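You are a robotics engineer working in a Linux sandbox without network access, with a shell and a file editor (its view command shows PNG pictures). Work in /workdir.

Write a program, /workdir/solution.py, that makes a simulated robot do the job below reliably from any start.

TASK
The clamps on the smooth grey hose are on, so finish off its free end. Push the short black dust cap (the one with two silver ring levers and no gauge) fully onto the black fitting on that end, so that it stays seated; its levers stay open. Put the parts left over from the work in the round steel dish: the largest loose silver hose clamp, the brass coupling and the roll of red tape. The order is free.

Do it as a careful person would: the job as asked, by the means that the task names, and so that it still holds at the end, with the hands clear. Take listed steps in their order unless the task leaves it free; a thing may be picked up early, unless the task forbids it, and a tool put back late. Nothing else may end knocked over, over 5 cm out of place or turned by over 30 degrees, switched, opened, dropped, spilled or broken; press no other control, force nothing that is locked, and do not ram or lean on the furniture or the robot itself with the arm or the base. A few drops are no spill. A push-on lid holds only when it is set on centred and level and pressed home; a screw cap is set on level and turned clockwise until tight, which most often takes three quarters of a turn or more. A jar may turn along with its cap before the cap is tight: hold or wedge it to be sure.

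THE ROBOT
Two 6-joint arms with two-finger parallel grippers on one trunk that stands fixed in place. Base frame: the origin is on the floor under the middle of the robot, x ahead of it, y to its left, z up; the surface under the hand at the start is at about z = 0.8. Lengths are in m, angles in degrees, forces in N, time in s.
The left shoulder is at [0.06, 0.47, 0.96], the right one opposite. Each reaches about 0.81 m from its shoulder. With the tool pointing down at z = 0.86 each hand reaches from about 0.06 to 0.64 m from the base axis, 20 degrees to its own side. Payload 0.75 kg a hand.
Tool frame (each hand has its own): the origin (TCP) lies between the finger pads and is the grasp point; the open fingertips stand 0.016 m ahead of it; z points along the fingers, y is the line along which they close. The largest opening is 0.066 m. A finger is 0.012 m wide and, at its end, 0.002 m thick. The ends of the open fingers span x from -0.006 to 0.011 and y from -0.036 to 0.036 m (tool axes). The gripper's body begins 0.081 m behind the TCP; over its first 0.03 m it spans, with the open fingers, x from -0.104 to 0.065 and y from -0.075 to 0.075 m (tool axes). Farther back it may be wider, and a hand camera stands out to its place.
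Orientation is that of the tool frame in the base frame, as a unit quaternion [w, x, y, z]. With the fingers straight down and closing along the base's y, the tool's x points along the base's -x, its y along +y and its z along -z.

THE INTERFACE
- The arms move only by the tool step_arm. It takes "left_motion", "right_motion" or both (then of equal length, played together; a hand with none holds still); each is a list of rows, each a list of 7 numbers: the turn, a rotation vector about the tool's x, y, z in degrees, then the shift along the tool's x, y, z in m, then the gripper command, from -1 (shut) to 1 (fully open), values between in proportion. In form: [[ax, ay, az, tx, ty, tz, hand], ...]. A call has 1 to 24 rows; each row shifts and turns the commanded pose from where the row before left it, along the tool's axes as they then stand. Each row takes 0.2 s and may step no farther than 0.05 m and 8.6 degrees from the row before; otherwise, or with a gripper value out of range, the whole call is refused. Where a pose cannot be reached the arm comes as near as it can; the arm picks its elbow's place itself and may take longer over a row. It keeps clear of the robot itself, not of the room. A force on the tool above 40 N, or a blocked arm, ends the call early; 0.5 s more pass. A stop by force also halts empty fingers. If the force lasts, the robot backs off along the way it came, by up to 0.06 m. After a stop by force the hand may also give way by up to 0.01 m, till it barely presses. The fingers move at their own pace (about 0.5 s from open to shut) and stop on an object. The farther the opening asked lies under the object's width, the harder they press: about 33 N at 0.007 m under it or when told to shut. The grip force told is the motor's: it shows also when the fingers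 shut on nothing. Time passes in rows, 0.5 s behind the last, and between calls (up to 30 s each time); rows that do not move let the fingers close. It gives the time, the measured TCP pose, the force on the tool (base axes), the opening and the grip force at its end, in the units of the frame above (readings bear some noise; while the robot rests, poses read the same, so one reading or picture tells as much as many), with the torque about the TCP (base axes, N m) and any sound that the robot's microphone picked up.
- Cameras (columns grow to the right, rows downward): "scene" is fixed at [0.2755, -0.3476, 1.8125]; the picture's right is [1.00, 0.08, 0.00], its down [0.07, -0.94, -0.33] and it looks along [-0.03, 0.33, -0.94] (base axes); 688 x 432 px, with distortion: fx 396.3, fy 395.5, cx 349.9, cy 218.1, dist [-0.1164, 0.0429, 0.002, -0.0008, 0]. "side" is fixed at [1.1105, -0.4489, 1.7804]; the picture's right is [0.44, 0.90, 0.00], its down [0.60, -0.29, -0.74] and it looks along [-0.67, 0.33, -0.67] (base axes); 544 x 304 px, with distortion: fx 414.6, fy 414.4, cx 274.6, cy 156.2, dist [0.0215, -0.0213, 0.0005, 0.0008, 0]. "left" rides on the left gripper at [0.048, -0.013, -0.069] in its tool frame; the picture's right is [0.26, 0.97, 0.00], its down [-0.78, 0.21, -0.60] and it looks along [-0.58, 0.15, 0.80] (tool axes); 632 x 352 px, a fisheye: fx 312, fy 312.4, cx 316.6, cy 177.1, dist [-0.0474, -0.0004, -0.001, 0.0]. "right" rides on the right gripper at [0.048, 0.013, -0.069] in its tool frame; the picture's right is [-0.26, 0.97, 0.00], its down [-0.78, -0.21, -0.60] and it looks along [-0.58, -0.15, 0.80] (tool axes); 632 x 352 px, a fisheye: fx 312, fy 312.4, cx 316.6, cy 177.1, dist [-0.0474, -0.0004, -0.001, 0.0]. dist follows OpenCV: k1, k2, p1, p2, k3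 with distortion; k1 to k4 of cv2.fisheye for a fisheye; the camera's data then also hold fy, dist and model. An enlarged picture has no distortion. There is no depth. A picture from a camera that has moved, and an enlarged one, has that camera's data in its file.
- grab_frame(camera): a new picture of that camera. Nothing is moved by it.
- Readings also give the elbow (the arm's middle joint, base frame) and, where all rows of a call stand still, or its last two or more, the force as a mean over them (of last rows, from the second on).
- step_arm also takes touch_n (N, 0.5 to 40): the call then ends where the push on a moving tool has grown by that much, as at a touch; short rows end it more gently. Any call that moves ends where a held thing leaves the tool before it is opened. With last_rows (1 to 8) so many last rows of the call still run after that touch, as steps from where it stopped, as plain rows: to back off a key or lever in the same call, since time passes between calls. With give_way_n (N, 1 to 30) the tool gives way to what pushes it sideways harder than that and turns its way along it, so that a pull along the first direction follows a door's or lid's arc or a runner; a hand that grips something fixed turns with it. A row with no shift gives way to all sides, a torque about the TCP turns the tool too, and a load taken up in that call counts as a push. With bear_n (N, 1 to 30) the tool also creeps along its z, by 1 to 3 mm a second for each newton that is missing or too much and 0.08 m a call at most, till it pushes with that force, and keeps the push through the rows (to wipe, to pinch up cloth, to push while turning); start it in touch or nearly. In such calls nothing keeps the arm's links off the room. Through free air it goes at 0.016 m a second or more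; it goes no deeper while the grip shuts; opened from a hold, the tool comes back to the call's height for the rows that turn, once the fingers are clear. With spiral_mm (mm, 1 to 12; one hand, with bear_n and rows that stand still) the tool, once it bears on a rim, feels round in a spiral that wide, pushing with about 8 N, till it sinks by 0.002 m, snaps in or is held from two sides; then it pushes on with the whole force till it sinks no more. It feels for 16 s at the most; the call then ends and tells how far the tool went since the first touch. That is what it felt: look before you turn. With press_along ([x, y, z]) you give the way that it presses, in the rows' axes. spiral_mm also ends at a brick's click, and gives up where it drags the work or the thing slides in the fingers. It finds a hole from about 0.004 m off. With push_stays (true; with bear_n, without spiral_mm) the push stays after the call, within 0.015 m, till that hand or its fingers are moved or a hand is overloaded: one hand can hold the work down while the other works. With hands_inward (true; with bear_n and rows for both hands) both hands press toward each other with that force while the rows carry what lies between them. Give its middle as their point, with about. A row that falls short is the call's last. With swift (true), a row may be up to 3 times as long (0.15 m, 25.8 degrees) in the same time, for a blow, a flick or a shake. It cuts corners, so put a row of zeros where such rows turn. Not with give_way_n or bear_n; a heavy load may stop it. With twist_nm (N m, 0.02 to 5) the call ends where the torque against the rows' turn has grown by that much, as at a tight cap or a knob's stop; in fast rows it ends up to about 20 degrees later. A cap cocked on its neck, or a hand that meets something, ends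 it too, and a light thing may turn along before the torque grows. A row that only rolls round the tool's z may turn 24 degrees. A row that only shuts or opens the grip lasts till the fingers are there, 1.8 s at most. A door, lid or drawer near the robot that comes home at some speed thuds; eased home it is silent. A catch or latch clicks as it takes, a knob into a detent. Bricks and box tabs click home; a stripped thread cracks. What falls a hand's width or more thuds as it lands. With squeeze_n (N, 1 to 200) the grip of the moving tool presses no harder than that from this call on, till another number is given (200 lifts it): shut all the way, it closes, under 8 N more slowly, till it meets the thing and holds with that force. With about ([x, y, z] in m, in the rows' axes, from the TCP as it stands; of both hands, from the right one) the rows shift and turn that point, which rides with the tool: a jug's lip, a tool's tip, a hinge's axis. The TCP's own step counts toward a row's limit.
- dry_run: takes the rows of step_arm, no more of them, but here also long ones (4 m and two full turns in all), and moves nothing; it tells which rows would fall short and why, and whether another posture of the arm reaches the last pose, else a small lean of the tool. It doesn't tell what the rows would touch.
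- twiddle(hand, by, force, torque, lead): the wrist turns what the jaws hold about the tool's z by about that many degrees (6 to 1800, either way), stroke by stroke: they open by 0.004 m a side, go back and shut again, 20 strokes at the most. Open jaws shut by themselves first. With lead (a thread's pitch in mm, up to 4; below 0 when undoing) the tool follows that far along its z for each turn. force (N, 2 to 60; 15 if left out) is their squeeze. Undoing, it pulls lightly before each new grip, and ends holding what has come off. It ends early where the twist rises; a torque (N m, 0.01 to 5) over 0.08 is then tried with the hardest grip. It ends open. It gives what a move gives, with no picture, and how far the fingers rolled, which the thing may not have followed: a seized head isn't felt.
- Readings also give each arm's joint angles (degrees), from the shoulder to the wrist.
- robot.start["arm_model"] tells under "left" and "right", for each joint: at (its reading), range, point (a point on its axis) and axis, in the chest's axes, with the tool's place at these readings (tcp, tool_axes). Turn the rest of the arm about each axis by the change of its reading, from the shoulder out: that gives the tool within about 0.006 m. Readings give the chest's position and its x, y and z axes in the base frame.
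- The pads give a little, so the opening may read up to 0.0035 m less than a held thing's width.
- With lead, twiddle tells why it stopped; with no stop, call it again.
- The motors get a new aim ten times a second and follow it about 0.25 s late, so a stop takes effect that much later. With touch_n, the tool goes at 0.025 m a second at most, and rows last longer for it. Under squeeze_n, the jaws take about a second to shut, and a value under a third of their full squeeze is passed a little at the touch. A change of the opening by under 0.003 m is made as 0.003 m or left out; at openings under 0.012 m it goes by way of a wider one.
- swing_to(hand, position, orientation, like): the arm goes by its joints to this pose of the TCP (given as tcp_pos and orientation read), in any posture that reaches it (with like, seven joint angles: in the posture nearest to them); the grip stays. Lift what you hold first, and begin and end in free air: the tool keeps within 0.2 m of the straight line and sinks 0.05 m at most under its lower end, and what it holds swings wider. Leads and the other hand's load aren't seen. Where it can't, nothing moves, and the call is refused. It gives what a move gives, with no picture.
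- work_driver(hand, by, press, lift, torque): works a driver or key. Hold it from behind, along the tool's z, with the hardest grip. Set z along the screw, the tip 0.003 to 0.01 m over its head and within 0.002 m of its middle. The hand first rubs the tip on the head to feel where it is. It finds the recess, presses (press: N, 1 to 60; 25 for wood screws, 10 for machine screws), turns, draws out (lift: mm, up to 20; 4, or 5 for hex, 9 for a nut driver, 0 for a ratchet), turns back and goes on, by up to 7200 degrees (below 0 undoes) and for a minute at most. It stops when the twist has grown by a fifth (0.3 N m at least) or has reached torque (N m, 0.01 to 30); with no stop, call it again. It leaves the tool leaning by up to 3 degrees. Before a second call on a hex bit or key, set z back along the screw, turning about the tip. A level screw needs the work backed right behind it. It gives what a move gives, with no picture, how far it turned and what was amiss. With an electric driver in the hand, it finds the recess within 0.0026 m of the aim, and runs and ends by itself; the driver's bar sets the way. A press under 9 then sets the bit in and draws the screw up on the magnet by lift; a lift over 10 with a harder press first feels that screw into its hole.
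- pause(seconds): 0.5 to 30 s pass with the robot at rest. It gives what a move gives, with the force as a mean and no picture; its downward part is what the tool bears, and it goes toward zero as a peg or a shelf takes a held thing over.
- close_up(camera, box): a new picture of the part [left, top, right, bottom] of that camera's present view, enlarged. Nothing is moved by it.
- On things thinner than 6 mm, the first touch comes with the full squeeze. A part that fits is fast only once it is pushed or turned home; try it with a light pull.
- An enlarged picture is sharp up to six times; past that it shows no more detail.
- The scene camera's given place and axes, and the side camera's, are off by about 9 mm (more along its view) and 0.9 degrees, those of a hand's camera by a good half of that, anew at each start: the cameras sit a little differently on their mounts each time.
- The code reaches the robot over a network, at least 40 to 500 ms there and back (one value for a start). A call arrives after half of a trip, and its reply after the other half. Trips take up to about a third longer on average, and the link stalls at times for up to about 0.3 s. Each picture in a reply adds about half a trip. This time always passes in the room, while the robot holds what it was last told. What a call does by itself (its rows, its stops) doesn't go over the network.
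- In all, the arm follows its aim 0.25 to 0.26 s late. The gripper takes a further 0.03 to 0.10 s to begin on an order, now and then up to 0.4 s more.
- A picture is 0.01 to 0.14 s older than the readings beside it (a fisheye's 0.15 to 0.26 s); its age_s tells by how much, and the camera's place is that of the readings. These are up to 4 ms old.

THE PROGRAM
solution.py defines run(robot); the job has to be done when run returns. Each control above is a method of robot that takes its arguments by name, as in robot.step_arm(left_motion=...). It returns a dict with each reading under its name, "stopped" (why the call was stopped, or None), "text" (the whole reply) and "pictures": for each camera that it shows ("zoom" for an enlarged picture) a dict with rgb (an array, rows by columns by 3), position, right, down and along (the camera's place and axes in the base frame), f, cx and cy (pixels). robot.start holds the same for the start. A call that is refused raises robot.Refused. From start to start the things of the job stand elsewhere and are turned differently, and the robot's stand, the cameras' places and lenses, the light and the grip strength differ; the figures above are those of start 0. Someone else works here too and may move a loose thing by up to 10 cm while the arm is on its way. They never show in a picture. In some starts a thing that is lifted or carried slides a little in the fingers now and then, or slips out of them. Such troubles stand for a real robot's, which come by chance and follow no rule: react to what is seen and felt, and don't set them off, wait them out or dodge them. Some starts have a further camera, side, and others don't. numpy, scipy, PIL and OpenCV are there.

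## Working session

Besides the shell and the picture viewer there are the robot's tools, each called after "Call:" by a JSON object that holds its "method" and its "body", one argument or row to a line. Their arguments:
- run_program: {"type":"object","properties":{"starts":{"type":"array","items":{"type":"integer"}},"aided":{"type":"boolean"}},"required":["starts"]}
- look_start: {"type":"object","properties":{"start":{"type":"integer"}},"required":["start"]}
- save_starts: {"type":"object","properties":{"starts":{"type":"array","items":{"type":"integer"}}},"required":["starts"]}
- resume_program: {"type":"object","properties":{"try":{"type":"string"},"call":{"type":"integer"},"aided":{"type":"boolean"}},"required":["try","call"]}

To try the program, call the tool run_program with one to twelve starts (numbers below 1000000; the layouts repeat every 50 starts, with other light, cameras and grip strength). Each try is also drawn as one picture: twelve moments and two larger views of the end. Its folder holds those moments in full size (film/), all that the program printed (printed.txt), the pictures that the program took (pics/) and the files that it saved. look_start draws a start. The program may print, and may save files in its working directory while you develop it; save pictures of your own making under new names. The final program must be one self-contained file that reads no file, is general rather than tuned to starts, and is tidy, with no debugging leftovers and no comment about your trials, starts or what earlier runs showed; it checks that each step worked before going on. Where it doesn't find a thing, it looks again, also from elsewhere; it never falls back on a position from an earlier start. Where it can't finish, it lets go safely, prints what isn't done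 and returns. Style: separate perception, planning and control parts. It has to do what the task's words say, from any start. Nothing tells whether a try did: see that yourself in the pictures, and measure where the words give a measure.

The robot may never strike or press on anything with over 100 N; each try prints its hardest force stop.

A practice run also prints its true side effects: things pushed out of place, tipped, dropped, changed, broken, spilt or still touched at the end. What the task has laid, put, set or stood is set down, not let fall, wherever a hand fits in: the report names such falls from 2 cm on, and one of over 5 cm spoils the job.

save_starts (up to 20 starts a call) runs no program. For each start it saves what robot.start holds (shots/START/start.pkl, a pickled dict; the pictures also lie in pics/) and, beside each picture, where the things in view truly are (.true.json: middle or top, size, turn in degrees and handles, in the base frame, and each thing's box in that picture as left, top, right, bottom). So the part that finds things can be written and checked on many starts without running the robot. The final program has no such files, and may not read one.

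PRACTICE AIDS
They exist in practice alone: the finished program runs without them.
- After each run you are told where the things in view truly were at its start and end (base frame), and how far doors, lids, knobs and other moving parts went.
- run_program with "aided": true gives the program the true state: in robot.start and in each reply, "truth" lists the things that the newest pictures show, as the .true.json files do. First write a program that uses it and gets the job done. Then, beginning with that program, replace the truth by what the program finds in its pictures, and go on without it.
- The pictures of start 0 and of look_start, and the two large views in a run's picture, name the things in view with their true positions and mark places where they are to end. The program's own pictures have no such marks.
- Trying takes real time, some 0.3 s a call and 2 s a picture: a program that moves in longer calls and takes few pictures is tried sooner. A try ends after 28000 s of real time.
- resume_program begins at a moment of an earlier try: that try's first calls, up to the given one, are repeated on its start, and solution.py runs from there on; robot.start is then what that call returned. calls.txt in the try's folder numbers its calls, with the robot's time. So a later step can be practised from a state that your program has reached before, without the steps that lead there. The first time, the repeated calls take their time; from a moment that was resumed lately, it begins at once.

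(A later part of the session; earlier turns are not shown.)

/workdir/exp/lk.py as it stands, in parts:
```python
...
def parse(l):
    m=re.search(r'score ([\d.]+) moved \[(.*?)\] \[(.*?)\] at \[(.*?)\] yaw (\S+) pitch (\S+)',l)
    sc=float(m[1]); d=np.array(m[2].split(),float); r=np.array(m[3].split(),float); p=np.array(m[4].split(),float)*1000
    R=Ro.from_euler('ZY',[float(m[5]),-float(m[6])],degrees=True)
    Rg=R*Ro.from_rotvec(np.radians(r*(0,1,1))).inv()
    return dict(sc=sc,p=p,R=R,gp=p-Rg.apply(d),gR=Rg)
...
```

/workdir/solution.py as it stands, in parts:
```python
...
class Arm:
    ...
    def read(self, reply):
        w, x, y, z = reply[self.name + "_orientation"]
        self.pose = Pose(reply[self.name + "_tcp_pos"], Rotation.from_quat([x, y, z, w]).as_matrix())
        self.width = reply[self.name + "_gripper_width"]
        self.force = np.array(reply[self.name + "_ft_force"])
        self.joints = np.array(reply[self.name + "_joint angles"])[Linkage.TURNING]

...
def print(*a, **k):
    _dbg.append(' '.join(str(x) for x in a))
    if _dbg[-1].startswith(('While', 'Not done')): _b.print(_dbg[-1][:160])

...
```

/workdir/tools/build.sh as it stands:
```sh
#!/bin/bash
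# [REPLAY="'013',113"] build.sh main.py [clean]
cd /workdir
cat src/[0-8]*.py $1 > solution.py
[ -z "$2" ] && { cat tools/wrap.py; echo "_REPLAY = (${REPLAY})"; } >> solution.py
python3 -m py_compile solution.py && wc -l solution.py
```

```bash
cd /workdir && sed -n 700,1100p solution.py
```

```text
def ring(near, far, x=0.0, y=0.0):
    return x, y, x, y, near, far


TAPE_LOOKS = Pattern(17, [0], ("red", 1, [ring(22, 29)]), ("red", -1, [ring(0, 12)]), ("red", -1, [ring(38, 45)]))
COUPLING_LOOKS = Pattern(14, range(0, 180, 10),
                         ("gold", 1, [(-20, y, 20, y, 0, 5) for y in (-7, 0, 7)]),
                         ("gold", -1, [(-14, 0, 14, 0, 20, 28)]))
CLAMP_LOOKS = Pattern(11, range(0, 360, 15),
                      ("near gleam", 0.8, [ring(19, 20.2)]), ("pale", 0.2, [(24, -6, 24, 15, 0, 3)]),
                      ("pale", -0.6, [ring(0, 15)]), ("gleam", -0.6, [ring(24, 29)]), ("red", -1, [ring(22, 29)]))
DISH_LOOKS = Pattern(42, [0], ("pale", 0.25, [ring(0, 70)]), ("pale", -0.25, [ring(86, 94)]),
                     *[(f"edge {normal}", 0.125, [ring(0, 1.5, *77 * heading(normal + half + offset)[:2])
                                                  for half in (0, 180) for offset in range(-14, 15, 2)])
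                       for normal in EDGE_NORMALS])
CAP_LOOKS = Pattern(20, range(0, 360, 6),
                    ("near gleam", 0.55, [(-4, s * 24.5, 17, s * 50, 0, 1) for s in (1, -1)]),
                    ("near gleam", 0.3, [ring(7.4, 8.6, 22.9, s * 44.7) for s in (1, -1)]),
                    ("near gleam", 0.15, [ring(0, 3, -14, s * 23.5) for s in (1, -1)]),
                    ("gleam", -0.7, [(-25, 0, 20, 0, 0, 14)] + [(-14, s * 34, 3, s * 54, 0, 4) for s in (1, -1)]))
FITTING_LOOKS = Pattern(26, range(0, 360, 8),
                        ("bright", 0.55, [(-41, -5, -41, 5, 0, 4), (-56, -6, -56, 6, 0, 4)]),
                        ("blue", 0.45, [(-76, 0, -90, 0, 0, 7)]),
                        ("pale", -0.5, [(-22, 0, -5, 0, 0, 9)]),
                        ("pale", -0.5, [(-85, s * 28, -10, s * 28, 0, 3) for s in (1, -1)]))


@dataclass(eq=False)
class Kind:
    """A thing of the job. Its footprint lists upright cylinders (x, y, radius, top), in mm."""

    name: str
    parts: list
    looks: Pattern
    footprint: list
    least_match: float
    least_fit: float
    rest: Pose = Pose()
    fitter: type = EdgeFitter
    yaw_spread: float = 1.0

    def cylinders(self, pose):
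        table = np.array(self.footprint) * MM
        foot = pose.p[2] - self.rest.p[2]
        return np.column_stack([pose(table[:, :3] * (1, 1, 0))[:, :2], table[:, 2], foot + table[:, 3]])


TAPE = Kind("red tape", tape_model(), TAPE_LOOKS, [(0, 0, 31, 19)], 0.6, 0.35)
COUPLING = Kind("brass coupling", coupling_model(), COUPLING_LOOKS, [(x, 0, 17, 27) for x in (-13, 0, 13)], 0.6, 0.4,
                fitter=BrassFitter, yaw_spread=7)
CLAMP = Kind("wide clamp", clamp_model(), CLAMP_LOOKS, [(0, 0, 21, 11), (24, -3, 6, 11), (24, 13, 6, 11)], 0.55, 0.33,
             yaw_spread=10)
DISH = Kind("dish", dish_model(), DISH_LOOKS, [(0, 0, 75, 42)], 0.56, 0.3)
CAP = Kind("dust cap", cap_model(), CAP_LOOKS,
           [(-12, 0, 27, 36), (-32, 0, 19, 36)] + [(x, s * y, r, 23) for s in (1, -1)
                                                   for x, y, r in ((3, 33, 9), (21, 46, 11))],
           0.62, 0.28, rest=Pose(mm(0, 0, 18)), yaw_spread=5)
FITTING = Kind("hose fitting", fitting_model(), FITTING_LOOKS, [(-15, 0, 18, 35), (-50, 0, 26, 45), (-100, 0, 30, 60)],
               0.7, 0.3, rest=frame(mm(0, 0, 21), (1, 0, 0.09)), yaw_spread=6)
LEFTOVERS = (COUPLING, CLAMP, TAPE)
KINDS = (DISH, FITTING, CAP, *LEFTOVERS)


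# ---------------------------------------------------------------------------
# Planning: how an arm's joints carry its hand
# ---------------------------------------------------------------------------

class Linkage:
    """The six turning joints of an arm; angles in degrees."""

    TURNING = [0, 1, 3, 4, 5, 6]
    STIFFNESS = np.array([2.6, 2.5, 3.0, 1.8, 1.8, 0.26])  # N m a degree

    def __init__(self, model, chest):
        self.rest = np.array(model["at"])[self.TURNING]
        self.points = chest(model["point"])[self.TURNING]
        self.axes = unit(np.array(model["axis"])[self.TURNING]) @ chest.R.T
        self.tool = chest @ Pose(model["tcp"], Rotation.from_matrix(np.transpose(model["tool_axes"])).as_matrix())

    def forward(self, joints):
        """The tool's pose and its Jacobian."""
        link, axes, points = Pose(), [], []
        for point, axis, angle in zip(self.points, self.axes, joints - self.rest):
            axes.append(link.R @ axis)
            points.append(link(point))
            link = link @ Pose().turned(turn(axis, angle), point)
        tool = link @ self.tool
        return tool, np.column_stack([np.cross(axes, tool.p - points), axes]).T

    def inverse(self, goal, joints):
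        for _ in range(20):
            tool, jacobian = self.forward(joints)
            error = np.r_[goal.p - tool.p, Rotation.from_matrix(goal.R @ tool.R.T).as_rotvec()]
            joints = joints + np.degrees(np.linalg.solve(jacobian.T @ jacobian + 1e-6 * np.eye(6), jacobian.T @ error))
        return joints

    def strain(self, joints, pose, aim):
        """How far each joint's aim lies beyond its reading."""
        return self.inverse(self.forward(joints)[0] @ pose.inv() @ aim, joints) - joints

    def strained(self, joints, pose, strain):
        """The aim that strains the joints so."""
        return pose @ self.forward(joints)[0].inv() @ self.forward(joints + strain)[0]

    def strain_for(self, joints, force, lever):
        """The strain that bears a force at a point which lies by the lever from the TCP."""
        return self.forward(joints)[1].T @ np.r_[force, np.cross(lever, force)] / self.STIFFNESS


# ---------------------------------------------------------------------------
# Planning: holds, and places to set things down
# ---------------------------------------------------------------------------

REACH = 0.572  # from shoulder to wrist, with something to spare
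RELAY_COST = 5
DISH_FLOOR = 0.0135
CAP_WIDTHS = mm(31, 41)
SLOTS = {COUPLING: mm(36, 6, 0), CLAMP: mm(-3, -35, 0), TAPE: mm(-20, 20, 0)}  # from the dish's middle


def wrist(hand):
    return hand((0, 0, -0.2))


def stretch(arm, hand):
    return float(np.linalg.norm(wrist(hand) - arm.shoulder))


def lean(hand):
    return angle_between(hand.R[:, 2], -UP)


def homeward(arm, point):
    """The bearing from a point to the arm's shoulder."""
    return bearing(arm.shoulder - point) % 360


def twist(arm, hand):
    """How far the camera's side is turned away from the shoulder."""
    return wrap(bearing(turn_onto(hand.R[:, 2], -UP) @ hand.R[:, 0]) - homeward(arm, wrist(hand)))


def effort(arm, hand):
    """How awkward a pose is for the arm; infinite beyond its reach."""
    far, turned = stretch(arm, hand), abs(twist(arm, hand))
    return np.inf if far > REACH or turned > 135 else turned / 60 + max(far - 0.55, 0) / 0.015


def within_reach(arm, hand):
    """The pose, drawn toward the shoulder as far as the arm needs it."""
    return hand.shifted(heading(homeward(arm, wrist(hand))) * max(stretch(arm, hand) - REACH - 0.01, 0) * 1.05)


def backed(hand, distance):
    return hand @ Pose((0, 0, -distance))


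def swing(arm, start, goal, share):
    """A pose between two others, turning the way round that the wrist can go."""
    sides = [homeward(arm, wrist(hand)) + twist(arm, hand) for hand in (start, goal)]
    upright = hand_pose(start.p + share * (goal.p - start.p), sides[0] + share * (sides[1] - sides[0]))
    return upright.turned(turn_onto(-UP, start.R[:, 2] + share * (goal.R[:, 2] - start.R[:, 2])))


def parked(arm):
    return hand_pose((0.29, 0.5 * arm.side, 1.03), 180)


def lookout(arm, point, back=0.05, height=0.14):
    """A pose from which the hand's camera sees a place on the bench."""
    side = homeward(arm, point)
    p = np.r_[point[:2], BENCH + height] + back * heading(side)
    poses = [hand_pose(p, side, pitch) for pitch in range(0, 25, 4)]
    return within_reach(arm, next((hand for hand in poses if stretch(arm, hand) < REACH), poses[-1]))


def hand_points(opening):
    """The hand's outermost points, in the tool frame."""
    half = opening / 2 / MM
    fingers = [(x, half + 2 + 0.42 * (17 - z), z) for z in (17, 8, -2, -12, -22, -32, -42)
               for x in (-3.2 - 0.34 * (17 - z), 1.8, 6.8 + 0.2 * (17 - z))]
    body = [(64, 30, -56), (64, 0, -56), (28, 75, -81), (-28, 75, -81), (-111, 30, -96)]
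    return np.array([(x, s * y, z) for x, y, z in fingers + body for s in (1, -1)]) * MM


def footprints(places):
    """The upright cylinders (x, y, radius, top) that cover things at their poses."""
    return np.concatenate([np.zeros((0, 4))] + [kind.cylinders(pose) for kind, pose in places.items()])


def clearance(points, cylinders):
    """How far a set of points keeps from upright cylinders; sets may be stacked."""
    if not len(cylinders):
        return np.ones(points.shape[:-2])
    beside = apart(points[..., None, :2], cylinders[:, :2]) - cylinders[:, 2]
    return np.maximum(beside, points[..., 2:] - cylinders[:, 3]).min((-1, -2))


def footprint_gap(own, cylinders):
    """How far a footprint keeps from upright cylinders; footprints may be stacked."""
    if not len(cylinders):
        return np.ones(own.shape[:-2])
    return (apart(own[..., None, :2], cylinders[:, :2]) - own[..., 2:3] - cylinders[:, 2]).min((-1, -2))


@dataclass
class Hold:
    """A hand's pose in a thing's frame, the opening to come with, the widths it should read, and its drawback."""

    hand: Pose
    opening: float
    widths: tuple
    drawback: float = 0.0


def bench_holds(places, opening, widths, gap, most_pitch=32, rolls=(0,), drawback=0.0):
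    """Holds at these (point, camera side), with the finger tips a gap above the bench; in mm."""
    tips = np.array([(x, y, 17) for x in (-3.2, 6.8) for y in (-opening / 2, opening / 2)]) * MM
    holds = []
    for (point, side), pitch, roll in product(places, range(-most_pitch, most_pitch + 1, 8), rolls):
        hand = hand_pose(mm(*point), side, pitch, roll)
        hand = hand @ Pose((-1.8 * MM, 0, (gap * MM - hand(tips)[:, 2].min()) / hand.R[2, 2]))
        holds.append(Hold(hand, opening * MM, mm(*widths), drawback))
    return holds


def cap_holds(leans):
    """Holds on the closed end, behind the levers, at these (camera side, pitch)."""
    return [Hold(Pose(R=turn((1, 0, 0), roll)) @ hand_pose(mm(-33, 0, 6 + abs(roll) / 8), side, pitch),
                 0.056, CAP_WIDTHS) for side, pitch in leans for roll in (0, 8, -8)]


HOLDS = {
    TAPE: bench_holds([(24 * heading(side + s * 90) + 12 * UP, side) for side in range(0, 360, 20) for s in (1, -1)],
                      34, (9, 23), 4, most_pitch=24),
    COUPLING: bench_holds([((0, 0, 13.5), side) for side in (90, 270)], 66, (47, 55), 4.5)
    + bench_holds(product([(-18, 0, 13.5), (18, 0, 13.5)], (0, 180)), 47, (24, 34), 3.5,
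                  rolls=(0, 10, -10), drawback=2),
    CLAMP: bench_holds([((0, 0, 6), side + offset) for side in (0, 180) for offset in range(-20, 41, 10)],
                       58, (32, 48), 1.5)
    + bench_holds([((4.3, 0, 6), side) for side in (90, 270)], 64, (43, 53), 1.5, drawback=1.5),
    CAP: cap_holds(product((0, 180), range(-24, 25, 8))),
}
HANDOVER_HOLDS = cap_holds([(0, 18), (0, 25)])


def hold_cost(arm, hold, pose, obstacles):
    """How poor a hold is, by the arm's effort, the hand's lean and the room round it; infinite where it won't do."""
    hand = pose @ hold.hand
    cost = hold.drawback + effort(arm, hand) + lean(hand) / 10
    room = clearance(hand(hand_points(hold.opening)), obstacles) if np.isfinite(cost) else 1.0
    return cost + max(0.012 - room, 0) / 0.0015 if room > -0.003 else np.inf


def plan_holds(arm, holds, pose, obstacles):
    """Those of the holds that this arm can take on a thing at this pose, the best first."""
    costs = [hold_cost(arm, hold, pose, obstacles) for hold in holds]
    return [holds[i] for i in np.argsort(costs) if np.isfinite(costs[i])]


def plan_worker(taker, helper, kind, pose, wanted, obstacles):
    """The arm that goes for a thing first: the one that is to have it, unless the other gets at it far better."""
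    own, helped = (min(hold_cost(arm, hold, pose, obstacles) for hold in holds)
                   for arm, holds in ((taker, wanted), (helper, HOLDS[kind])))
    return helper if helped + RELAY_COST < own else taker


def resting(kind, held, tilt):
    """The hand that sets a held thing on the level at the origin, with the thing tilted by this rotation."""
    pose = Pose(R=tilt) @ kind.rest
    dip = max(r * MM * np.hypot(*tilt[2, :2]) - tilt[2, :2] @ mm(x, y) for x, y, r, _ in kind.footprint)
    return (pose @ held.inv()).shifted(dip * UP)


def plan_drop(arm, load, dish, contents):
    """The hand pose that sets a leftover on the dish's floor near its slot, clear of the wall and the contents."""
    level = load.held.inv()
    tilt = turn(np.cross(level.R[:, 2], -UP), max(lean(level) - 10, 0))
    present = footprints(contents)
    reserved = footprints({**contents, TAPE: Pose(SLOTS[TAPE])} if TAPE not in (load.kind, *contents) else contents)
    spots = np.array([(x, y, 0) for x, y in product(np.arange(-42, 43, 2), repeat=2) if np.hypot(x, y) < 43]) * MM
    best, least = None, np.inf
    for yaw in range(0, 360, 10):
        hand = Pose((0, 0, BENCH + DISH_FLOOR), turn(UP, yaw)) @ resting(load.kind, load.held, tilt)
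        own = load.kind.cylinders(hand @ load.held) + np.c_[spots, spots[:, 2]][:, None]
        points = hand(hand_points(load.width + 0.012)) + spots[:, None]
        height = points[..., 2] - BENCH
        wall = np.maximum(0.059 + 0.34 * height - apart(points, np.zeros(3)), height - 0.044).min(1)
        rim = (0.063 - apart(own[..., :2], np.zeros(2)) - own[..., 2]).min(1)
        wants = ((wall, 12, 3.0), (rim, 7, 2.0), (clearance(points, present), 8, 1.5),
                 (footprint_gap(own, reserved), 10, 1.0), (footprint_gap(own, present), 6, 1.5))
        costs = sum(weight * np.maximum(wanted - room / MM, 0) ** 2 / wanted for room, wanted, weight in wants)
        costs += apart(spots + (hand @ load.held).p, SLOTS[load.kind]) / 0.004
        goal = hand.shifted(dish.p - BENCH * UP + spots[costs.argmin()])
        if costs.min() + effort(arm, goal) < least:
            best, least = goal, costs.min() + effort(arm, goal)
    return best


def free_spots(bench, obstacles):
    """Places clear of the obstacles on the stretch of bench that these footprints span, and how good they are."""
    rims = np.concatenate([ball(np.array([x, y, 0]), radius) for x, y, radius, _ in bench])
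    hull = cv2.convexHull(np.float32(rims[:, :2]))
    grid = product(*(np.arange(low, high, 0.012) for low, high in zip(rims.min(0), rims.max(0)[:2])))
    spots = np.array([(x, y, BENCH) for x, y in grid])
    inside = np.array([cv2.pointPolygonTest(hull, (x, y), True) for x, y, _ in spots])
    room = clearance(spots[:, None], obstacles)
    free = (inside > 0.015) & (room > 0.035)
    return spots[free], (np.minimum(room, 0.06) + 2 * np.minimum(inside, 0.035))[free]


def plan_relay(giver, taker, kind, pose, wanted, bench, obstacles):
    """The giver's hold on a thing, and the pose to set it down in so that the taker can get a wanted hold."""
    spots, merit = free_spots(bench, obstacles)
    merit -= np.maximum(np.maximum(apart(spots, giver.shoulder), apart(spots, taker.shoulder)), 0.55)
    holds = plan_holds(giver, HOLDS[kind], pose, obstacles)
    for spot in spots[np.argsort(-merit)[:80]]:
        places = [Pose(spot, turn(UP, homeward(giver, spot) - homeward(giver, pose.p) + bearing(pose.R[:, 0]) + yaw))
                  @ kind.rest for yaw in (0, 30, -30, 60, -60, 90, -90)]
        places = [there for there in places if footprint_gap(kind.cylinders(there), obstacles) > 0.012]
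        options = [(hold_cost(giver, hold, there, obstacles) + 4 * rank / len(holds), hold, there)
                   for there in places for rank, hold in enumerate(holds)]
        for cost, hold, there in sorted(options, key=lambda option: option[0])[:5]:
            beyond = there.shifted(-0.015 * heading(homeward(taker, spot)))
            if cost < 10 and plan_holds(taker, wanted, beyond, obstacles):
                return hold, there
    return None


# ---------------------------------------------------------------------------
# Planning: the cap and the hose
# ---------------------------------------------------------------------------

SEAT_DEPTH = 0.023
MEETING = frame((0.38, -0.10, 0.94), heading(-62) - 0.15 * UP)
HOSE_HOLD = Hold(hand_pose(mm(-44, 0, 10), 180, -10, -12), 0.055, mm(19, 29))
DRAW_WAY, LONGEST_DRAW = heading(92), 0.175


def end_on(cap):
    """The hold from behind on the cap's closed end, one finger above it and one below."""
    axis = cap.R[:, 0]
    return frame(cap(mm(-31, 0, 0)), np.cross(UP, axis), axis)


def facing(plug, gap, up=UP):
    """The cap's pose with its mouth this far before the plug's tip."""
    return frame(plug((gap, 0, 0)), -plug.R[:, 0], up)


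def laying_flat(arm, goal):
    """Poses by which the hand comes from pointing down to pointing outward, within the arm's own plane."""
    out = heading(bearing(goal.p - arm.shoulder))
    upright = hand_pose(arm.shoulder + 0.40 * out + 0.04 * UP, bearing(out) + 90)
    return upright, Pose(arm.shoulder + 0.53 * out + 0.02 * UP, turn(np.cross(out, UP), 82) @ upright.R)


def side_bend(arm, hand):
    """How far a hand that points outward is turned clockwise from its arm's plane."""
    return wrap(homeward(arm, wrist(hand)) - bearing(-hand.R[:, 2]))


def plan_draw(pusher, holder, hand, plug):
    """Hand poses that lift the hose's end and bend it round, as little as lets the pushing arm seat the cap.
    That arm's wrist is to stay bent, as it can't be steered where it is straight. Where the holding arm has far
    to reach, its hand leans toward the shoulder."""
    side = bearing(plug.R[:, 0]) + 180
    for length in np.arange(0.085, 0.156, 0.005):
        way = length * DRAW_WAY
        far = stretch(holder, hand_pose(hand.p + way + 0.04 * UP, side - 24, 17))
        roll = np.interp(far, (0.535, 0.575), (0, 11))
        stages = ((0.05, 0.035, 3, -12), (0.52, 0.04, 15, roll / 2 - 5), (1, 0.04, 28, roll), (1, 0.04, 17, roll))
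        for yaw in range(18, 36):
            path = [hand_pose(hand.p + share * way + lift * UP, side - share * yaw, *leans)
                    for share, lift, *leans in stages]
            seated = end_on(facing(path[-1] @ hand_pose(HOSE_HOLD.hand.p, 180, -6).inv(), -SEAT_DEPTH))
            if side_bend(pusher, seated) > 15:
                break
        if stretch(pusher, seated) < REACH:
            break
    return path


def plan_nearer(pusher, seated, drawn):
    """How much farther the hose's end has to be drawn where this pose lies well beyond the pushing arm's reach."""
    lack = stretch(pusher, seated) - REACH
    return min(1.25 * lack, 0.045, LONGEST_DRAW - drawn) if lack > 0.016 else 0.0


def plan_lift(plug):
    """How much higher a drooping plug has to be for the pushing hand to keep clear of the bench."""
    return float(np.clip(BENCH + 0.145 - wrist(end_on(facing(plug, -SEAT_DEPTH)))[2], 0, 0.03))


# ---------------------------------------------------------------------------
# Control: the arms and cameras
# ---------------------------------------------------------------------------

FULL_OPENING = 0.066
```

```bash
cd /workdir && cat src/50_control.py src/70_capping.py
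```

```text
# ---------------------------------------------------------------------------
# Control: the arms and cameras
# ---------------------------------------------------------------------------

FULL_OPENING = 0.066


class Mishap(Exception):
    """A step did not work out."""


class Stopped(Mishap):
    """The robot ended a move early."""


@dataclass
class Load:
    """What a hand holds: its pose in the tool frame, its width, and the hand poses that it was brought by."""

    kind: Kind
    held: Pose
    width: float
    trail: list


class Arm:
    """What is known of one arm: its readings, the pose that it was last told, its load and where its camera sits."""

    def __init__(self, name, start):
        self.name = name
        self.side = 1 if name == "left" else -1
        chest = Pose(start["chest position"], np.transpose(start["chest axes"]))
        self.linkage = Linkage(start["arm_model"][name], chest)
        self.shoulder = chest((0.06, 0.47 * self.side, 0))
        self.opening, self.load = FULL_OPENING, None
        self.read(start)
        self.aim = self.pose
        self.mount = self.pose.inv() @ View(start["pictures"][name]).pose
        self.mount_error = Pose()

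    def read(self, reply):
        w, x, y, z = reply[self.name + "_orientation"]
        self.pose = Pose(reply[self.name + "_tcp_pos"], Rotation.from_quat([x, y, z, w]).as_matrix())
        self.width = reply[self.name + "_gripper_width"]
        self.force = np.array(reply[self.name + "_ft_force"])
        self.joints = np.array(reply[self.name + "_joint angles"])[Linkage.TURNING]

    def strain(self):
        return self.linkage.strain(self.joints, self.pose, self.aim)

    def has(self, kind):
        return self.load is not None and self.load.kind is kind

    def carried(self):
        return self.pose @ self.load.held

    def fingers(self):
        return [(part, self.pose) for part in fingers_model(self.width)]

    def row(self, a, b):
        step = (a.inv() @ b).vector()
        return [*np.degrees(step[3:]).tolist(), *step[:3].tolist(), 2 * self.opening / FULL_OPENING - 1]


def shares(start, goal, pace):
    """Even shares of a way, in steps of at most the pace and of what a row may turn."""
    distance, angle = start.gap_to(goal)
    count = max(1, int(np.ceil(max(distance / pace, angle / 8.0))))
    return np.arange(1, count + 1) / count


def eased(start, goal):
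    """A few small steps to the goal, and a rest there."""
    count = max(3, len(shares(start, goal, 0.015)))
    return [start.toward(goal, (i + 1) / count) for i in range(count)] + [goal] * 2


class Rig:
    """The robot's arms, cameras and microphone, in the base frame."""

    def __init__(self, robot):
        self.robot = robot
        self.left, self.right = Arm("left", robot.start), Arm("right", robot.start)
        self.arms = {"left": self.left, "right": self.right}
        self.sounds = []

    def other(self, arm):
        return self.left if arm is self.right else self.right

    def ask(self, control, **arguments):
        try:
            reply = getattr(self.robot, control)(**arguments)
        except self.robot.Refused as refusal:
            raise Mishap(f"{control} was refused: {refusal}") from refusal
        self.sounds += re.findall("[a-z]+", str(reply.get("heard", "")))
        if "left_tcp_pos" in reply:
            for arm in self.arms.values():
                arm.read(reply)
        return reply

    def play(self, paths):
        """Plays a list of poses for each of the arms given; tells why the robot stopped, if it did."""
        count = max(len(path) for path in paths.values())
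        for first in range(0, count, 24):
            legs = {arm: [arm.aim] + (path + path[-1:] * count)[first:min(first + 24, count)]
                    for arm, path in paths.items()}
            reply = self.ask("step_arm", **{arm.name + "_motion": [arm.row(a, b) for a, b in zip(leg, leg[1:])]
                                            for arm, leg in legs.items()})
            short = {name: int(row) for name, row in re.findall(r"(\w+) hand out of reach\D*(\d+)", reply["text"])}
            for arm, leg in legs.items():
                arm.aim = leg[min([len(leg) - 1, *short.values()])]
            for arm in self.arms.values():
                if reply["stopped"] or arm.name in short:
                    arm.aim = arm.pose
            self.check_loads()
            if reply["stopped"] or short:
                return reply["stopped"]
        return None

    def check_loads(self):
        for arm in self.arms.values():
            if arm.load and arm.width < 0.5 * arm.load.width:
                name, arm.load = arm.load.kind.name, None
                raise Mishap(f"the {name} slipped out of the {arm.name} hand")

    def follow(self, paths):
        """Plays paths that nothing should stop."""
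        stopped = self.play(paths)
        if stopped:
            raise Stopped(stopped)

    def move(self, arm, *goals, pace=0.035):
        starts = (arm.aim, *goals)
        self.follow({arm: [a.toward(b, share) for a, b in zip(starts, goals) for share in shares(a, b, pace)]})

    def travel(self, goals):
        """Takes arms through free air to their goals, minding which way the wrists turn."""
        paths = {}
        for arm, goal in goals.items():
            marks = [swing(arm, arm.aim, goal, share) for share in (0, 0.5, 1)]
            count = 2 * max(len(shares(a, b, 0.035)) for a, b in zip(marks, marks[1:])) + 1
            paths[arm] = [swing(arm, arm.aim, goal, (i + 1) / count) for i in range(count)]
        self.follow(paths)
        for arm, goal in goals.items():
            if arm.pose.gap_to(arm.aim)[0] > 0.03:
                arm.aim = arm.pose
                self.move(arm, goal)

    def lead(self, arm, goal, within=0.002, tries=5):
        """Leads the soft arm on, by what it still lacks, until it reads the goal."""
        before = 0.0
        for attempt in range(tries):
            distance, angle = arm.pose.gap_to(goal)
            resting_on_something = attempt and arm.aim.p[2] < arm.pose.p[2] - 0.012
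            if (distance < within and angle < 1.5) or resting_on_something:
                return
            closing_in = distance < min(0.005, 0.8 * before)
            step, before = arm.pose.toward(goal, 0.7 if closing_in else 1.0), distance
            aim = Pose(arm.aim.p + step.p - arm.pose.p, step.R @ arm.pose.R.T @ arm.aim.R)
            ahead, turned = goal.gap_to(aim)
            self.move(arm, goal.toward(aim, min(1.0, 0.035 / (ahead + 1e-9), 8 / (turned + 1e-9))), pace=0.012)

    def unwind(self, arm):
        """Swings a wrist that has gone over into its other posture back, to the same pose."""
        base, shoulder, elbow, roll, bend, spin = arm.joints.tolist()
        if abs(roll) > 120:
            x, y, z, w = Rotation.from_matrix(arm.aim.R).as_quat().tolist()
            self.ask("swing_to", hand=arm.name, position=arm.aim.p.tolist(), orientation=[w, x, y, z],
                     like=[base, shoulder, 0.0, elbow, wrap(roll + 180), -bend, wrap(spin + 180)])

    def set_opening(self, arm, opening):
        if opening != arm.opening:
            arm.opening = float(opening)
            self.follow({arm: [arm.aim] * 3})

    def shut(self, arm, widths):
        """Shuts the fingers; tells whether they hold one of these widths, and opens them again where not."""
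        before, arm.opening = arm.opening, 0.0
        holding = not self.play({arm: [arm.aim] * 3}) and widths[0] < arm.width < widths[1]
        if not holding:
            self.set_opening(arm, before)
        return holding

    def corrected(self, view, camera):
        """Corrects a view's pose for how a hand's camera really sits."""
        if camera in self.arms:
            arm = self.arms[camera]
            view.pose = arm.pose @ arm.mount_error.inv() @ arm.pose.inv() @ view.pose
        return view

    def lens(self, camera):
        """The camera's whole view as it stands now, without a new picture."""
        view = View(self.robot.start["pictures"][camera])
        if camera in self.arms:
            view.pose = self.arms[camera].pose @ self.arms[camera].mount
        return self.corrected(view, camera)

    def fixed_cameras(self):
        return [camera for camera in ("scene", "side") if camera in self.robot.start["pictures"]]

    def picture(self, camera):
        return self.corrected(View(self.ask("grab_frame", camera=camera)["pictures"][camera]), camera)

    def close_up(self, camera, points):
        """An enlargement of the square round these points, moved to lie within the camera's picture."""
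        lens = self.lens(camera)
        size = np.array([lens.width, lens.height])
        pixels = np.clip(lens.project(points), 0, size)
        low, high = pixels.min(0), pixels.max(0)
        half = int(np.clip((high - low).max() / 2, 30, size.min() // 2))
        u, v = np.clip(np.round((low + high) / 2), half, size - half).astype(int).tolist()
        reply = self.ask("close_up", camera=camera, box=[u - half, v - half, u + half, v + half])
        return self.corrected(View(reply["pictures"]["zoom"]), camera)


# ---------------------------------------------------------------------------
# Control: pushing the cap onto the hose's fitting
# ---------------------------------------------------------------------------

class Capper:
    """The right hand lifts the hose's end and watches; the left pushes the cap onto it."""

    APPROACH_GAPS = mm(28, 21, 15, 10, 6, 3)
    ENTRY_GAPS = mm(-1, -5, -11, -16, -21)
    FORCE_STEPS = (6, 5, 4, 3, 3, 3, 3, 4, 5, 5)
    FORCE_LIMIT = 34
    HOSE_SLIP = (2.5, 2, 2.5, 8, 10, 6)

    def __init__(self, rig, sight, handler):
        self.rig, self.sight, self.handler = rig, sight, handler
        self.left, self.right = rig.left, rig.right
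        self.link = Pose()  # from where the left arm's readings put a thing to where the right arm's do
        self.slack = {}
        self.seen_on = False

    def snapped(self):
        """Whether the cap was heard to snap home, and not to pop off since."""
        return [sound for sound in self.rig.sounds if sound in ("snap", "pop")][-1:] == ["snap"]

    def lies_apart(self):
        """Whether the cap was last seen on the bench away from the fitting."""
        places = self.sight.places
        return CAP in places and FITTING in places and apart(places[CAP].p, places[FITTING].p) > 0.06

    def done(self):
        return self.seen_on and self.snapped()

    def hand_over(self):
        """Takes the cap up with the right hand and passes it, closed end first, to the left."""
        rig, sight, left, right = self.rig, self.sight, self.left, self.right
        self.handler.fetch(right, CAP, HANDOVER_HOLDS)
        goal = MEETING @ right.load.held.inv()
        rig.travel({right: goal.turned(turn(MEETING.R[:, 0], np.degrees(np.arcsin(goal.R[2, 1]))), MEETING.p)})
        sight.refit_load(right, (3, 2, 3, 4, 8, 4))
        cap = right.carried()
        upright, flat = laying_flat(left, end_on(cap))
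        rig.set_opening(left, FULL_OPENING)
        rig.travel({left: upright})
        rig.move(left, flat, backed(end_on(cap), 0.09))
        for back, spread, tilt in ((0.045, 10, 5), (0.015, 4, 3), (0.0, 3, 2)):
            cap = sight.fit_held(left, right, cap, (spread,) * 3 + (tilt,) * 3)
            rig.lead(left, backed(end_on(cap), back))
        if not rig.shut(left, CAP_WIDTHS):
            raise Mishap("the left hand missed the cap")
        left.load = Load(CAP, left.pose.inv() @ cap, left.width, right.load.trail)
        self.link = Pose(0.75 * (right.carried().p - cap.p))
        self.handler.let_go(right, 0.022)
        rig.move(right, backed(right.pose, 0.10), pace=0.015)
        rig.move(left, backed(left.aim, 0.12))

    def take_hose(self):
        self.handler.inspect(self.right, FITTING)
        hand = self.sight.places[FITTING] @ HOSE_HOLD.hand
        self.rig.set_opening(self.right, HOSE_HOLD.opening)
        self.rig.travel({self.right: within_reach(self.right, hand.shifted(mm(-60, 40, 110)))})
        self.rig.move(self.right, within_reach(self.right, hand.shifted(mm(-10, 15, 60))))
        self.handler.close_on(self.right, FITTING, HOSE_HOLD)
        self.sight.refit_load(self.right, self.HOSE_SLIP)

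    def haul(self, goal, within, tries):
        """Leads the hose's end to a goal; the hose's pull and the arm's own friction may stop it on the way."""
        for _ in range(5):
            with suppress(Stopped):
                return self.rig.lead(self.right, goal, within, tries)

    def carry_hose(self, goal):
        self.right.load.trail.append(goal)
        self.haul(goal, 0.005, 5)
        self.sight.refit_load(self.right, self.HOSE_SLIP)

    def draw_hose(self):
        right = self.right
        for goal in plan_draw(self.left, right, right.pose, right.carried()):
            self.carry_hose(goal)
        lift = plan_lift(right.carried())
        if lift > 0.005:
            self.carry_hose(right.load.trail[-1].shifted(lift * UP))

    def measure(self, spread=3, refit=False):
        """The plug's and the cap's poses as the right hand's camera has them, and the cap's mouth from the tip."""
        left, right = self.left, self.right
        cap = self.sight.fit_held(right, left, self.link @ left.carried(), (spread,) * 3 + (1 + spread / 2.5,) * 3,
                                  [(FITTING, right.carried())], least=0.17 + 0.007 * spread)
        self.link = cap @ left.carried().inv()
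        if refit:
            self.sight.refit_load(right, (1, 1, 1, 2, 2, 2), [(CAP, cap)])
        return right.carried(), cap, right.carried().inv()(cap.p)

    def station(self, gap):
        """Where the cap should be at this gap, its levers to either side of the right fingers."""
        return facing(self.right.carried(), gap, -self.right.pose.R[:, 2])

    def advance(self, gap, plug, cap, mouth):
        """Moves the cap on to this gap, steering it onto the plug's axis while it is still off the plug."""
        steering = 0.9 * (mouth[0] > -0.003)
        shift = plug.R @ ((gap, 0, 0) - mouth * (1, steering, steering))
        goal, back = self.left.aim, self.link.R.T
        if gap >= 0.015:
            goal = goal.turned(back @ self.station(gap).R @ cap.R.T @ back.T, self.left.carried().p)
        self.rig.follow({self.left: eased(self.left.aim, goal.shifted(back @ shift))})

    def left_hand_for(self, cap):
        """The left hand's pose that puts the cap where the right arm has this one."""
        return self.link.inv() @ cap @ self.left.load.held.inv()

    def present(self):
        """Holds the cap before the plug, and to either side of that until it shows between the right fingers."""
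        self.sight.refit_load(self.left, (2, 2, 2, 3, 5, 3))
        self.rig.move(self.left, self.left_hand_for(self.station(0.075)))
        for aside in mm(0, 22, -22):
            self.rig.lead(self.left, self.left_hand_for(self.station(0.042) @ Pose((0, aside, 0))), 0.004, 2)
            with suppress(Mishap):
                return self.measure(10)
        raise Mishap("the right hand does not see the cap")

    def meet(self):
        """Presents the cap; where that shows the plug to be too far for the left arm, the plug comes nearer."""
        seen, trail = self.present(), self.right.load.trail
        farther = plan_nearer(self.left, self.left_hand_for(self.station(-SEAT_DEPTH)), apart(trail[0].p, trail[-1].p))
        if farther < 0.008:
            return seen
        self.rig.move(self.left, backed(self.left.aim, 0.04).shifted(farther * DRAW_WAY))
        self.carry_hose(trail[-1].shifted(farther * DRAW_WAY))
        return self.present()

    def insert(self):
        """Brings the cap over the plug in one run forward, as the joints stick where they turn back."""
        plug, cap, mouth = self.meet()
        for step, gap in enumerate(self.APPROACH_GAPS):
            self.advance(gap, plug, cap, mouth)
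            plug, cap, mouth = self.measure(refit=step == 2)
        for _ in range(3):
            if np.hypot(*mouth[1:]) > 0.0012 and mouth[0] > 0.001:
                self.advance(mouth[0] - 0.0007, plug, cap, mouth)
                plug, cap, mouth = self.measure()
        if np.hypot(*mouth[1:]) > 0.004:
            return False
        for gap in self.ENTRY_GAPS:
            if mouth[0] > -0.014:
                self.slack = {arm: arm.strain() for arm in (self.left, self.right)}
            self.advance(gap, plug, cap, mouth)
            plug, cap, mouth = self.measure(refit=gap in self.ENTRY_GAPS[1::2])
            if mouth[0] > gap + 0.008:
                break
        return mouth[0] < -0.014

    def bear(self, forces, giving=0.0):
        """Strains both arms so that cap and plug bear on each other along their axis; tells of a stop."""
        paths = {}
        for arm, middle, share, aside in ((self.left, (-0.85, 0.1), (1, 1, 1, 0.5, 0.5, 0.5), 0.0),
                                          (self.right, (-1.4, -0.3), (1, 0.4, 0.7, 1, 1, 1), giving)):
            part, strain = arm.carried(), self.slack[arm] * (1, 0, 0, 1, 0.3, 1)
            strain[1:3] = middle
            force = forces[arm] * part.R[:, 0] + aside
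            strain += arm.linkage.strain_for(arm.joints, force, part.p - arm.pose.p) * share
            paths[arm] = eased(arm.aim, arm.linkage.strained(arm.joints, arm.pose, strain))
        return self.rig.play(paths)

    def rock(self):
        """Rocks the cap a little each way, which frees it where it binds on the plug."""
        aim = self.left.aim
        cap = aim @ self.left.load.held
        axis = cap.R[:, 0]
        for way in (0, 180, 90, 270):
            goal = aim.turned(turn(turn(axis, way) @ np.cross(UP, axis), 4), cap(mm(-9, 0, 0)))
            if self.rig.play({self.left: eased(aim, goal) + eased(goal, aim)[:-1]}) or self.snapped():
                return

    def press_home(self):
        """Bears harder until the cap snaps home; the right arm gives way to what pushes it sideways."""
        left, right = self.left, self.right
        forces, giving, plug = {left: 8.0, right: 8.0}, np.zeros(3), right.carried()
        sideways = unit(np.cross(UP, plug.R[:, 0]))
        self.bear(forces)
        for step in self.FORCE_STEPS:
            if self.snapped() or plug.gap_to(right.carried())[0] > 0.04:
                break
            giving += 0.12 * (right.force @ sideways) * sideways
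            for arm in forces:
                forces[arm] += np.clip(self.FORCE_LIMIT - np.linalg.norm(arm.force), 0, step)
            forces[left] = min(forces[left], forces[right] + 10)
            if self.bear(forces, giving):
                forces[right] -= 4
            elif max(forces.values()) > 16 and not self.snapped():
                self.rock()
        self.bear(dict.fromkeys(forces, 0.0))
        return self.snapped()

    def part_hands(self):
        """Takes the plug straight back from the left hand, which would sag if it moved first, and then that hand."""
        left, right = self.left, self.right
        if right.has(FITTING):
            with suppress(Stopped):
                self.rig.move(right, right.aim.shifted(-0.04 * right.carried().R[:, 0] + 0.012 * UP), pace=0.008)
        self.rig.move(left, backed(left.aim, 0.02).shifted(0.02 * UP), backed(left.aim, 0.12), pace=0.02)

    def release_cap(self):
        """Lets the cap go, and looks whether it stays seated by itself."""
        seat = self.right.carried().inv() @ self.link @ self.left.carried()
        self.handler.let_go(self.left, FULL_OPENING)
        self.part_hands()
        plug = self.right.carried()
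        cap = self.sight.fit(self.right, CAP, plug @ seat, (3, 3, 3, 3, 3, 3), others=[(FITTING, plug)])
        if plug.inv()(cap.p)[0] > 0.005 - SEAT_DEPTH or not self.snapped():
            raise Mishap("the cap did not stay on")
        self.seen_on = True

    def lay_hose_back(self):
        right = self.right
        rest, *trail = right.load.trail
        for goal in reversed(trail[:2]):
            self.haul(goal, 0.005, 2)
        self.haul(rest.shifted(0.001 * UP), 0.003, 4)
        self.handler.let_go(right, 0.016)
        self.leave_hose()

    def leave_hose(self):
        clear = backed(self.right.aim, 0.065)
        self.rig.move(self.right, within_reach(self.right, clear), pace=0.015)
        self.rig.move(self.right, within_reach(self.right, clear.shifted(mm(-80, 30, 50))))

    def draw_left_in(self, stand_up):
        """Brings the left hand back into its arm's plane, and if asked to, on to pointing down."""
        if lean(self.left.pose) > 45:
            upright, flat = laying_flat(self.left, self.left.pose)
            self.rig.move(self.left, flat)
            self.rig.unwind(self.left)
            self.rig.move(self.left, upright if stand_up else flat)

    def put_cap_down(self):
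        """Lays the cap from the left hand on the bench, mouth first and as flat as the hand can go."""
        left = self.left
        self.draw_left_in(stand_up=True)
        spot = (left.load.trail[0].p + mm(0, 40, 0)) * (1, 1, 0) + (BENCH + 0.062) * UP
        self.handler.lower(left, hand_pose(spot, homeward(left, spot) - 90, 0, -45))
        self.handler.leave(left, FULL_OPENING)

    def withdraw(self):
        """Gets the hands away from each other and from the hose, which is laid back; the left may keep the cap."""
        left, right = self.left, self.right
        if left.has(CAP) and self.snapped():
            self.handler.let_go(left, FULL_OPENING)
        if not left.load and lean(left.pose) > 45:
            self.rig.set_opening(left, FULL_OPENING)
        if lean(left.pose) > 45 and apart(left.pose.p, right.pose.p) < 0.16:
            self.part_hands()
        if right.has(FITTING):
            self.lay_hose_back()
        elif FITTING in self.sight.places and apart(right.pose.p, self.sight.places[FITTING].p) < 0.09:
            self.leave_hose()
        self.draw_left_in(stand_up=not left.load)

    def fit_cap(self):
        """Pushes the cap home on the hose's fitting."""
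        left, right = self.left, self.right
        if self.snapped() and not self.lies_apart():
            self.seen_on = True
            return
        self.rig.sounds.clear()
        if not left.has(CAP):
            self.hand_over()
        self.take_hose()
        self.draw_hose()
        for _ in range(4):
            if self.insert() and self.press_home():
                break
            self.part_hands()
            self.carry_hose(right.load.trail[-1])
        else:
            raise Mishap("the cap did not go home")
        self.release_cap()
        self.withdraw()
```

```bash
cd /workdir && cp -r src exp/src040 && tools/build.sh src/90_main.py clean && python3 - <<'E'
import ast,re,collections
s=open('solution.py').read()
t=ast.parse(s)
words=collections.Counter(re.findall(r'[A-Za-z_][A-Za-z_0-9]*',s))
for n in ast.walk(t):
    if isinstance(n,(ast.FunctionDef,ast.ClassDef)) and words[n.name]<2: print('def',n.name)
    if isinstance(n,ast.Name) and isinstance(n.ctx,ast.Store) and words[n.id]<2: print('name',n.id)
    if isinstance(n,ast.Attribute) and isinstance(n.ctx,ast.Store) and words[n.attr]<2: print('attr',n.attr)
    if isinstance(n,(ast.Import,ast.ImportFrom)):
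        for a in n.names:
            if words[a.asname or a.name]<2: print('import',a.name)
    if isinstance(n,ast.FunctionDef):
        used={x.id for x in ast.walk(n) if isinstance(x,ast.Name) and isinstance(x.ctx,ast.Load)}
        for a in n.args.args:
            if a.arg not in used and a.arg!='self': print('arg',n.name,a.arg)
        st={x.id for x in ast.walk(n) if isinstance(x,ast.Name) and isinstance(x.ctx,ast.Store)}
        for v in st-used-{'_'}: print('local',n.name,v)
E
awk 'length>120' solution.py; grep -n "open(\|pickle\|imwrite\|truth\|print(\|dbg\|import os" solution.py; grep -n '#' solution.py | grep -v -- '-----'
```

```text
1967 solution.py
def __matmul__
def __call__
arg curves eye
arg hides eye
1941:            print(f"While dealing with the {kind.name}: {mishap}.")
1963:            print(f"Not done: the {kind.name} is not", "seated on the fitting." if kind is CAP else "seen in the dish.")
21:# Geometry
190:# Perception: fitting solid models to the edges in a picture
493:# Perception: the shapes of the things (mm)
568:# Perception: finding things on the bench
765:# Planning: how an arm's joints carry its hand
772:    STIFFNESS = np.array([2.6, 2.5, 3.0, 1.8, 1.8, 0.26])  # N m a degree
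811:# Planning: holds, and places to set things down
814:REACH = 0.572  # from shoulder to wrist, with something to spare
818:SLOTS = {COUPLING: mm(36, 6, 0), CLAMP: mm(-3, -35, 0), TAPE: mm(-20, 20, 0)}  # from the dish's middle
1031:# Planning: the cap and the hose
1096:# Control: the arms and cameras
1311:# Control: looking, and keeping track of where things lie
1415:# Control: taking things and setting them down
1424:    # Height over the hold, the spreads of the look before (mm, degrees), and how near the hand has to come.
1468:        # The hose ends beside a wall, so the hand keeps back from there.
1615:# Control: pushing the cap onto the hose's fitting
1630:        self.link = Pose()  # from where the left arm's readings put a thing to where the right arm's do
1894:# The job
```

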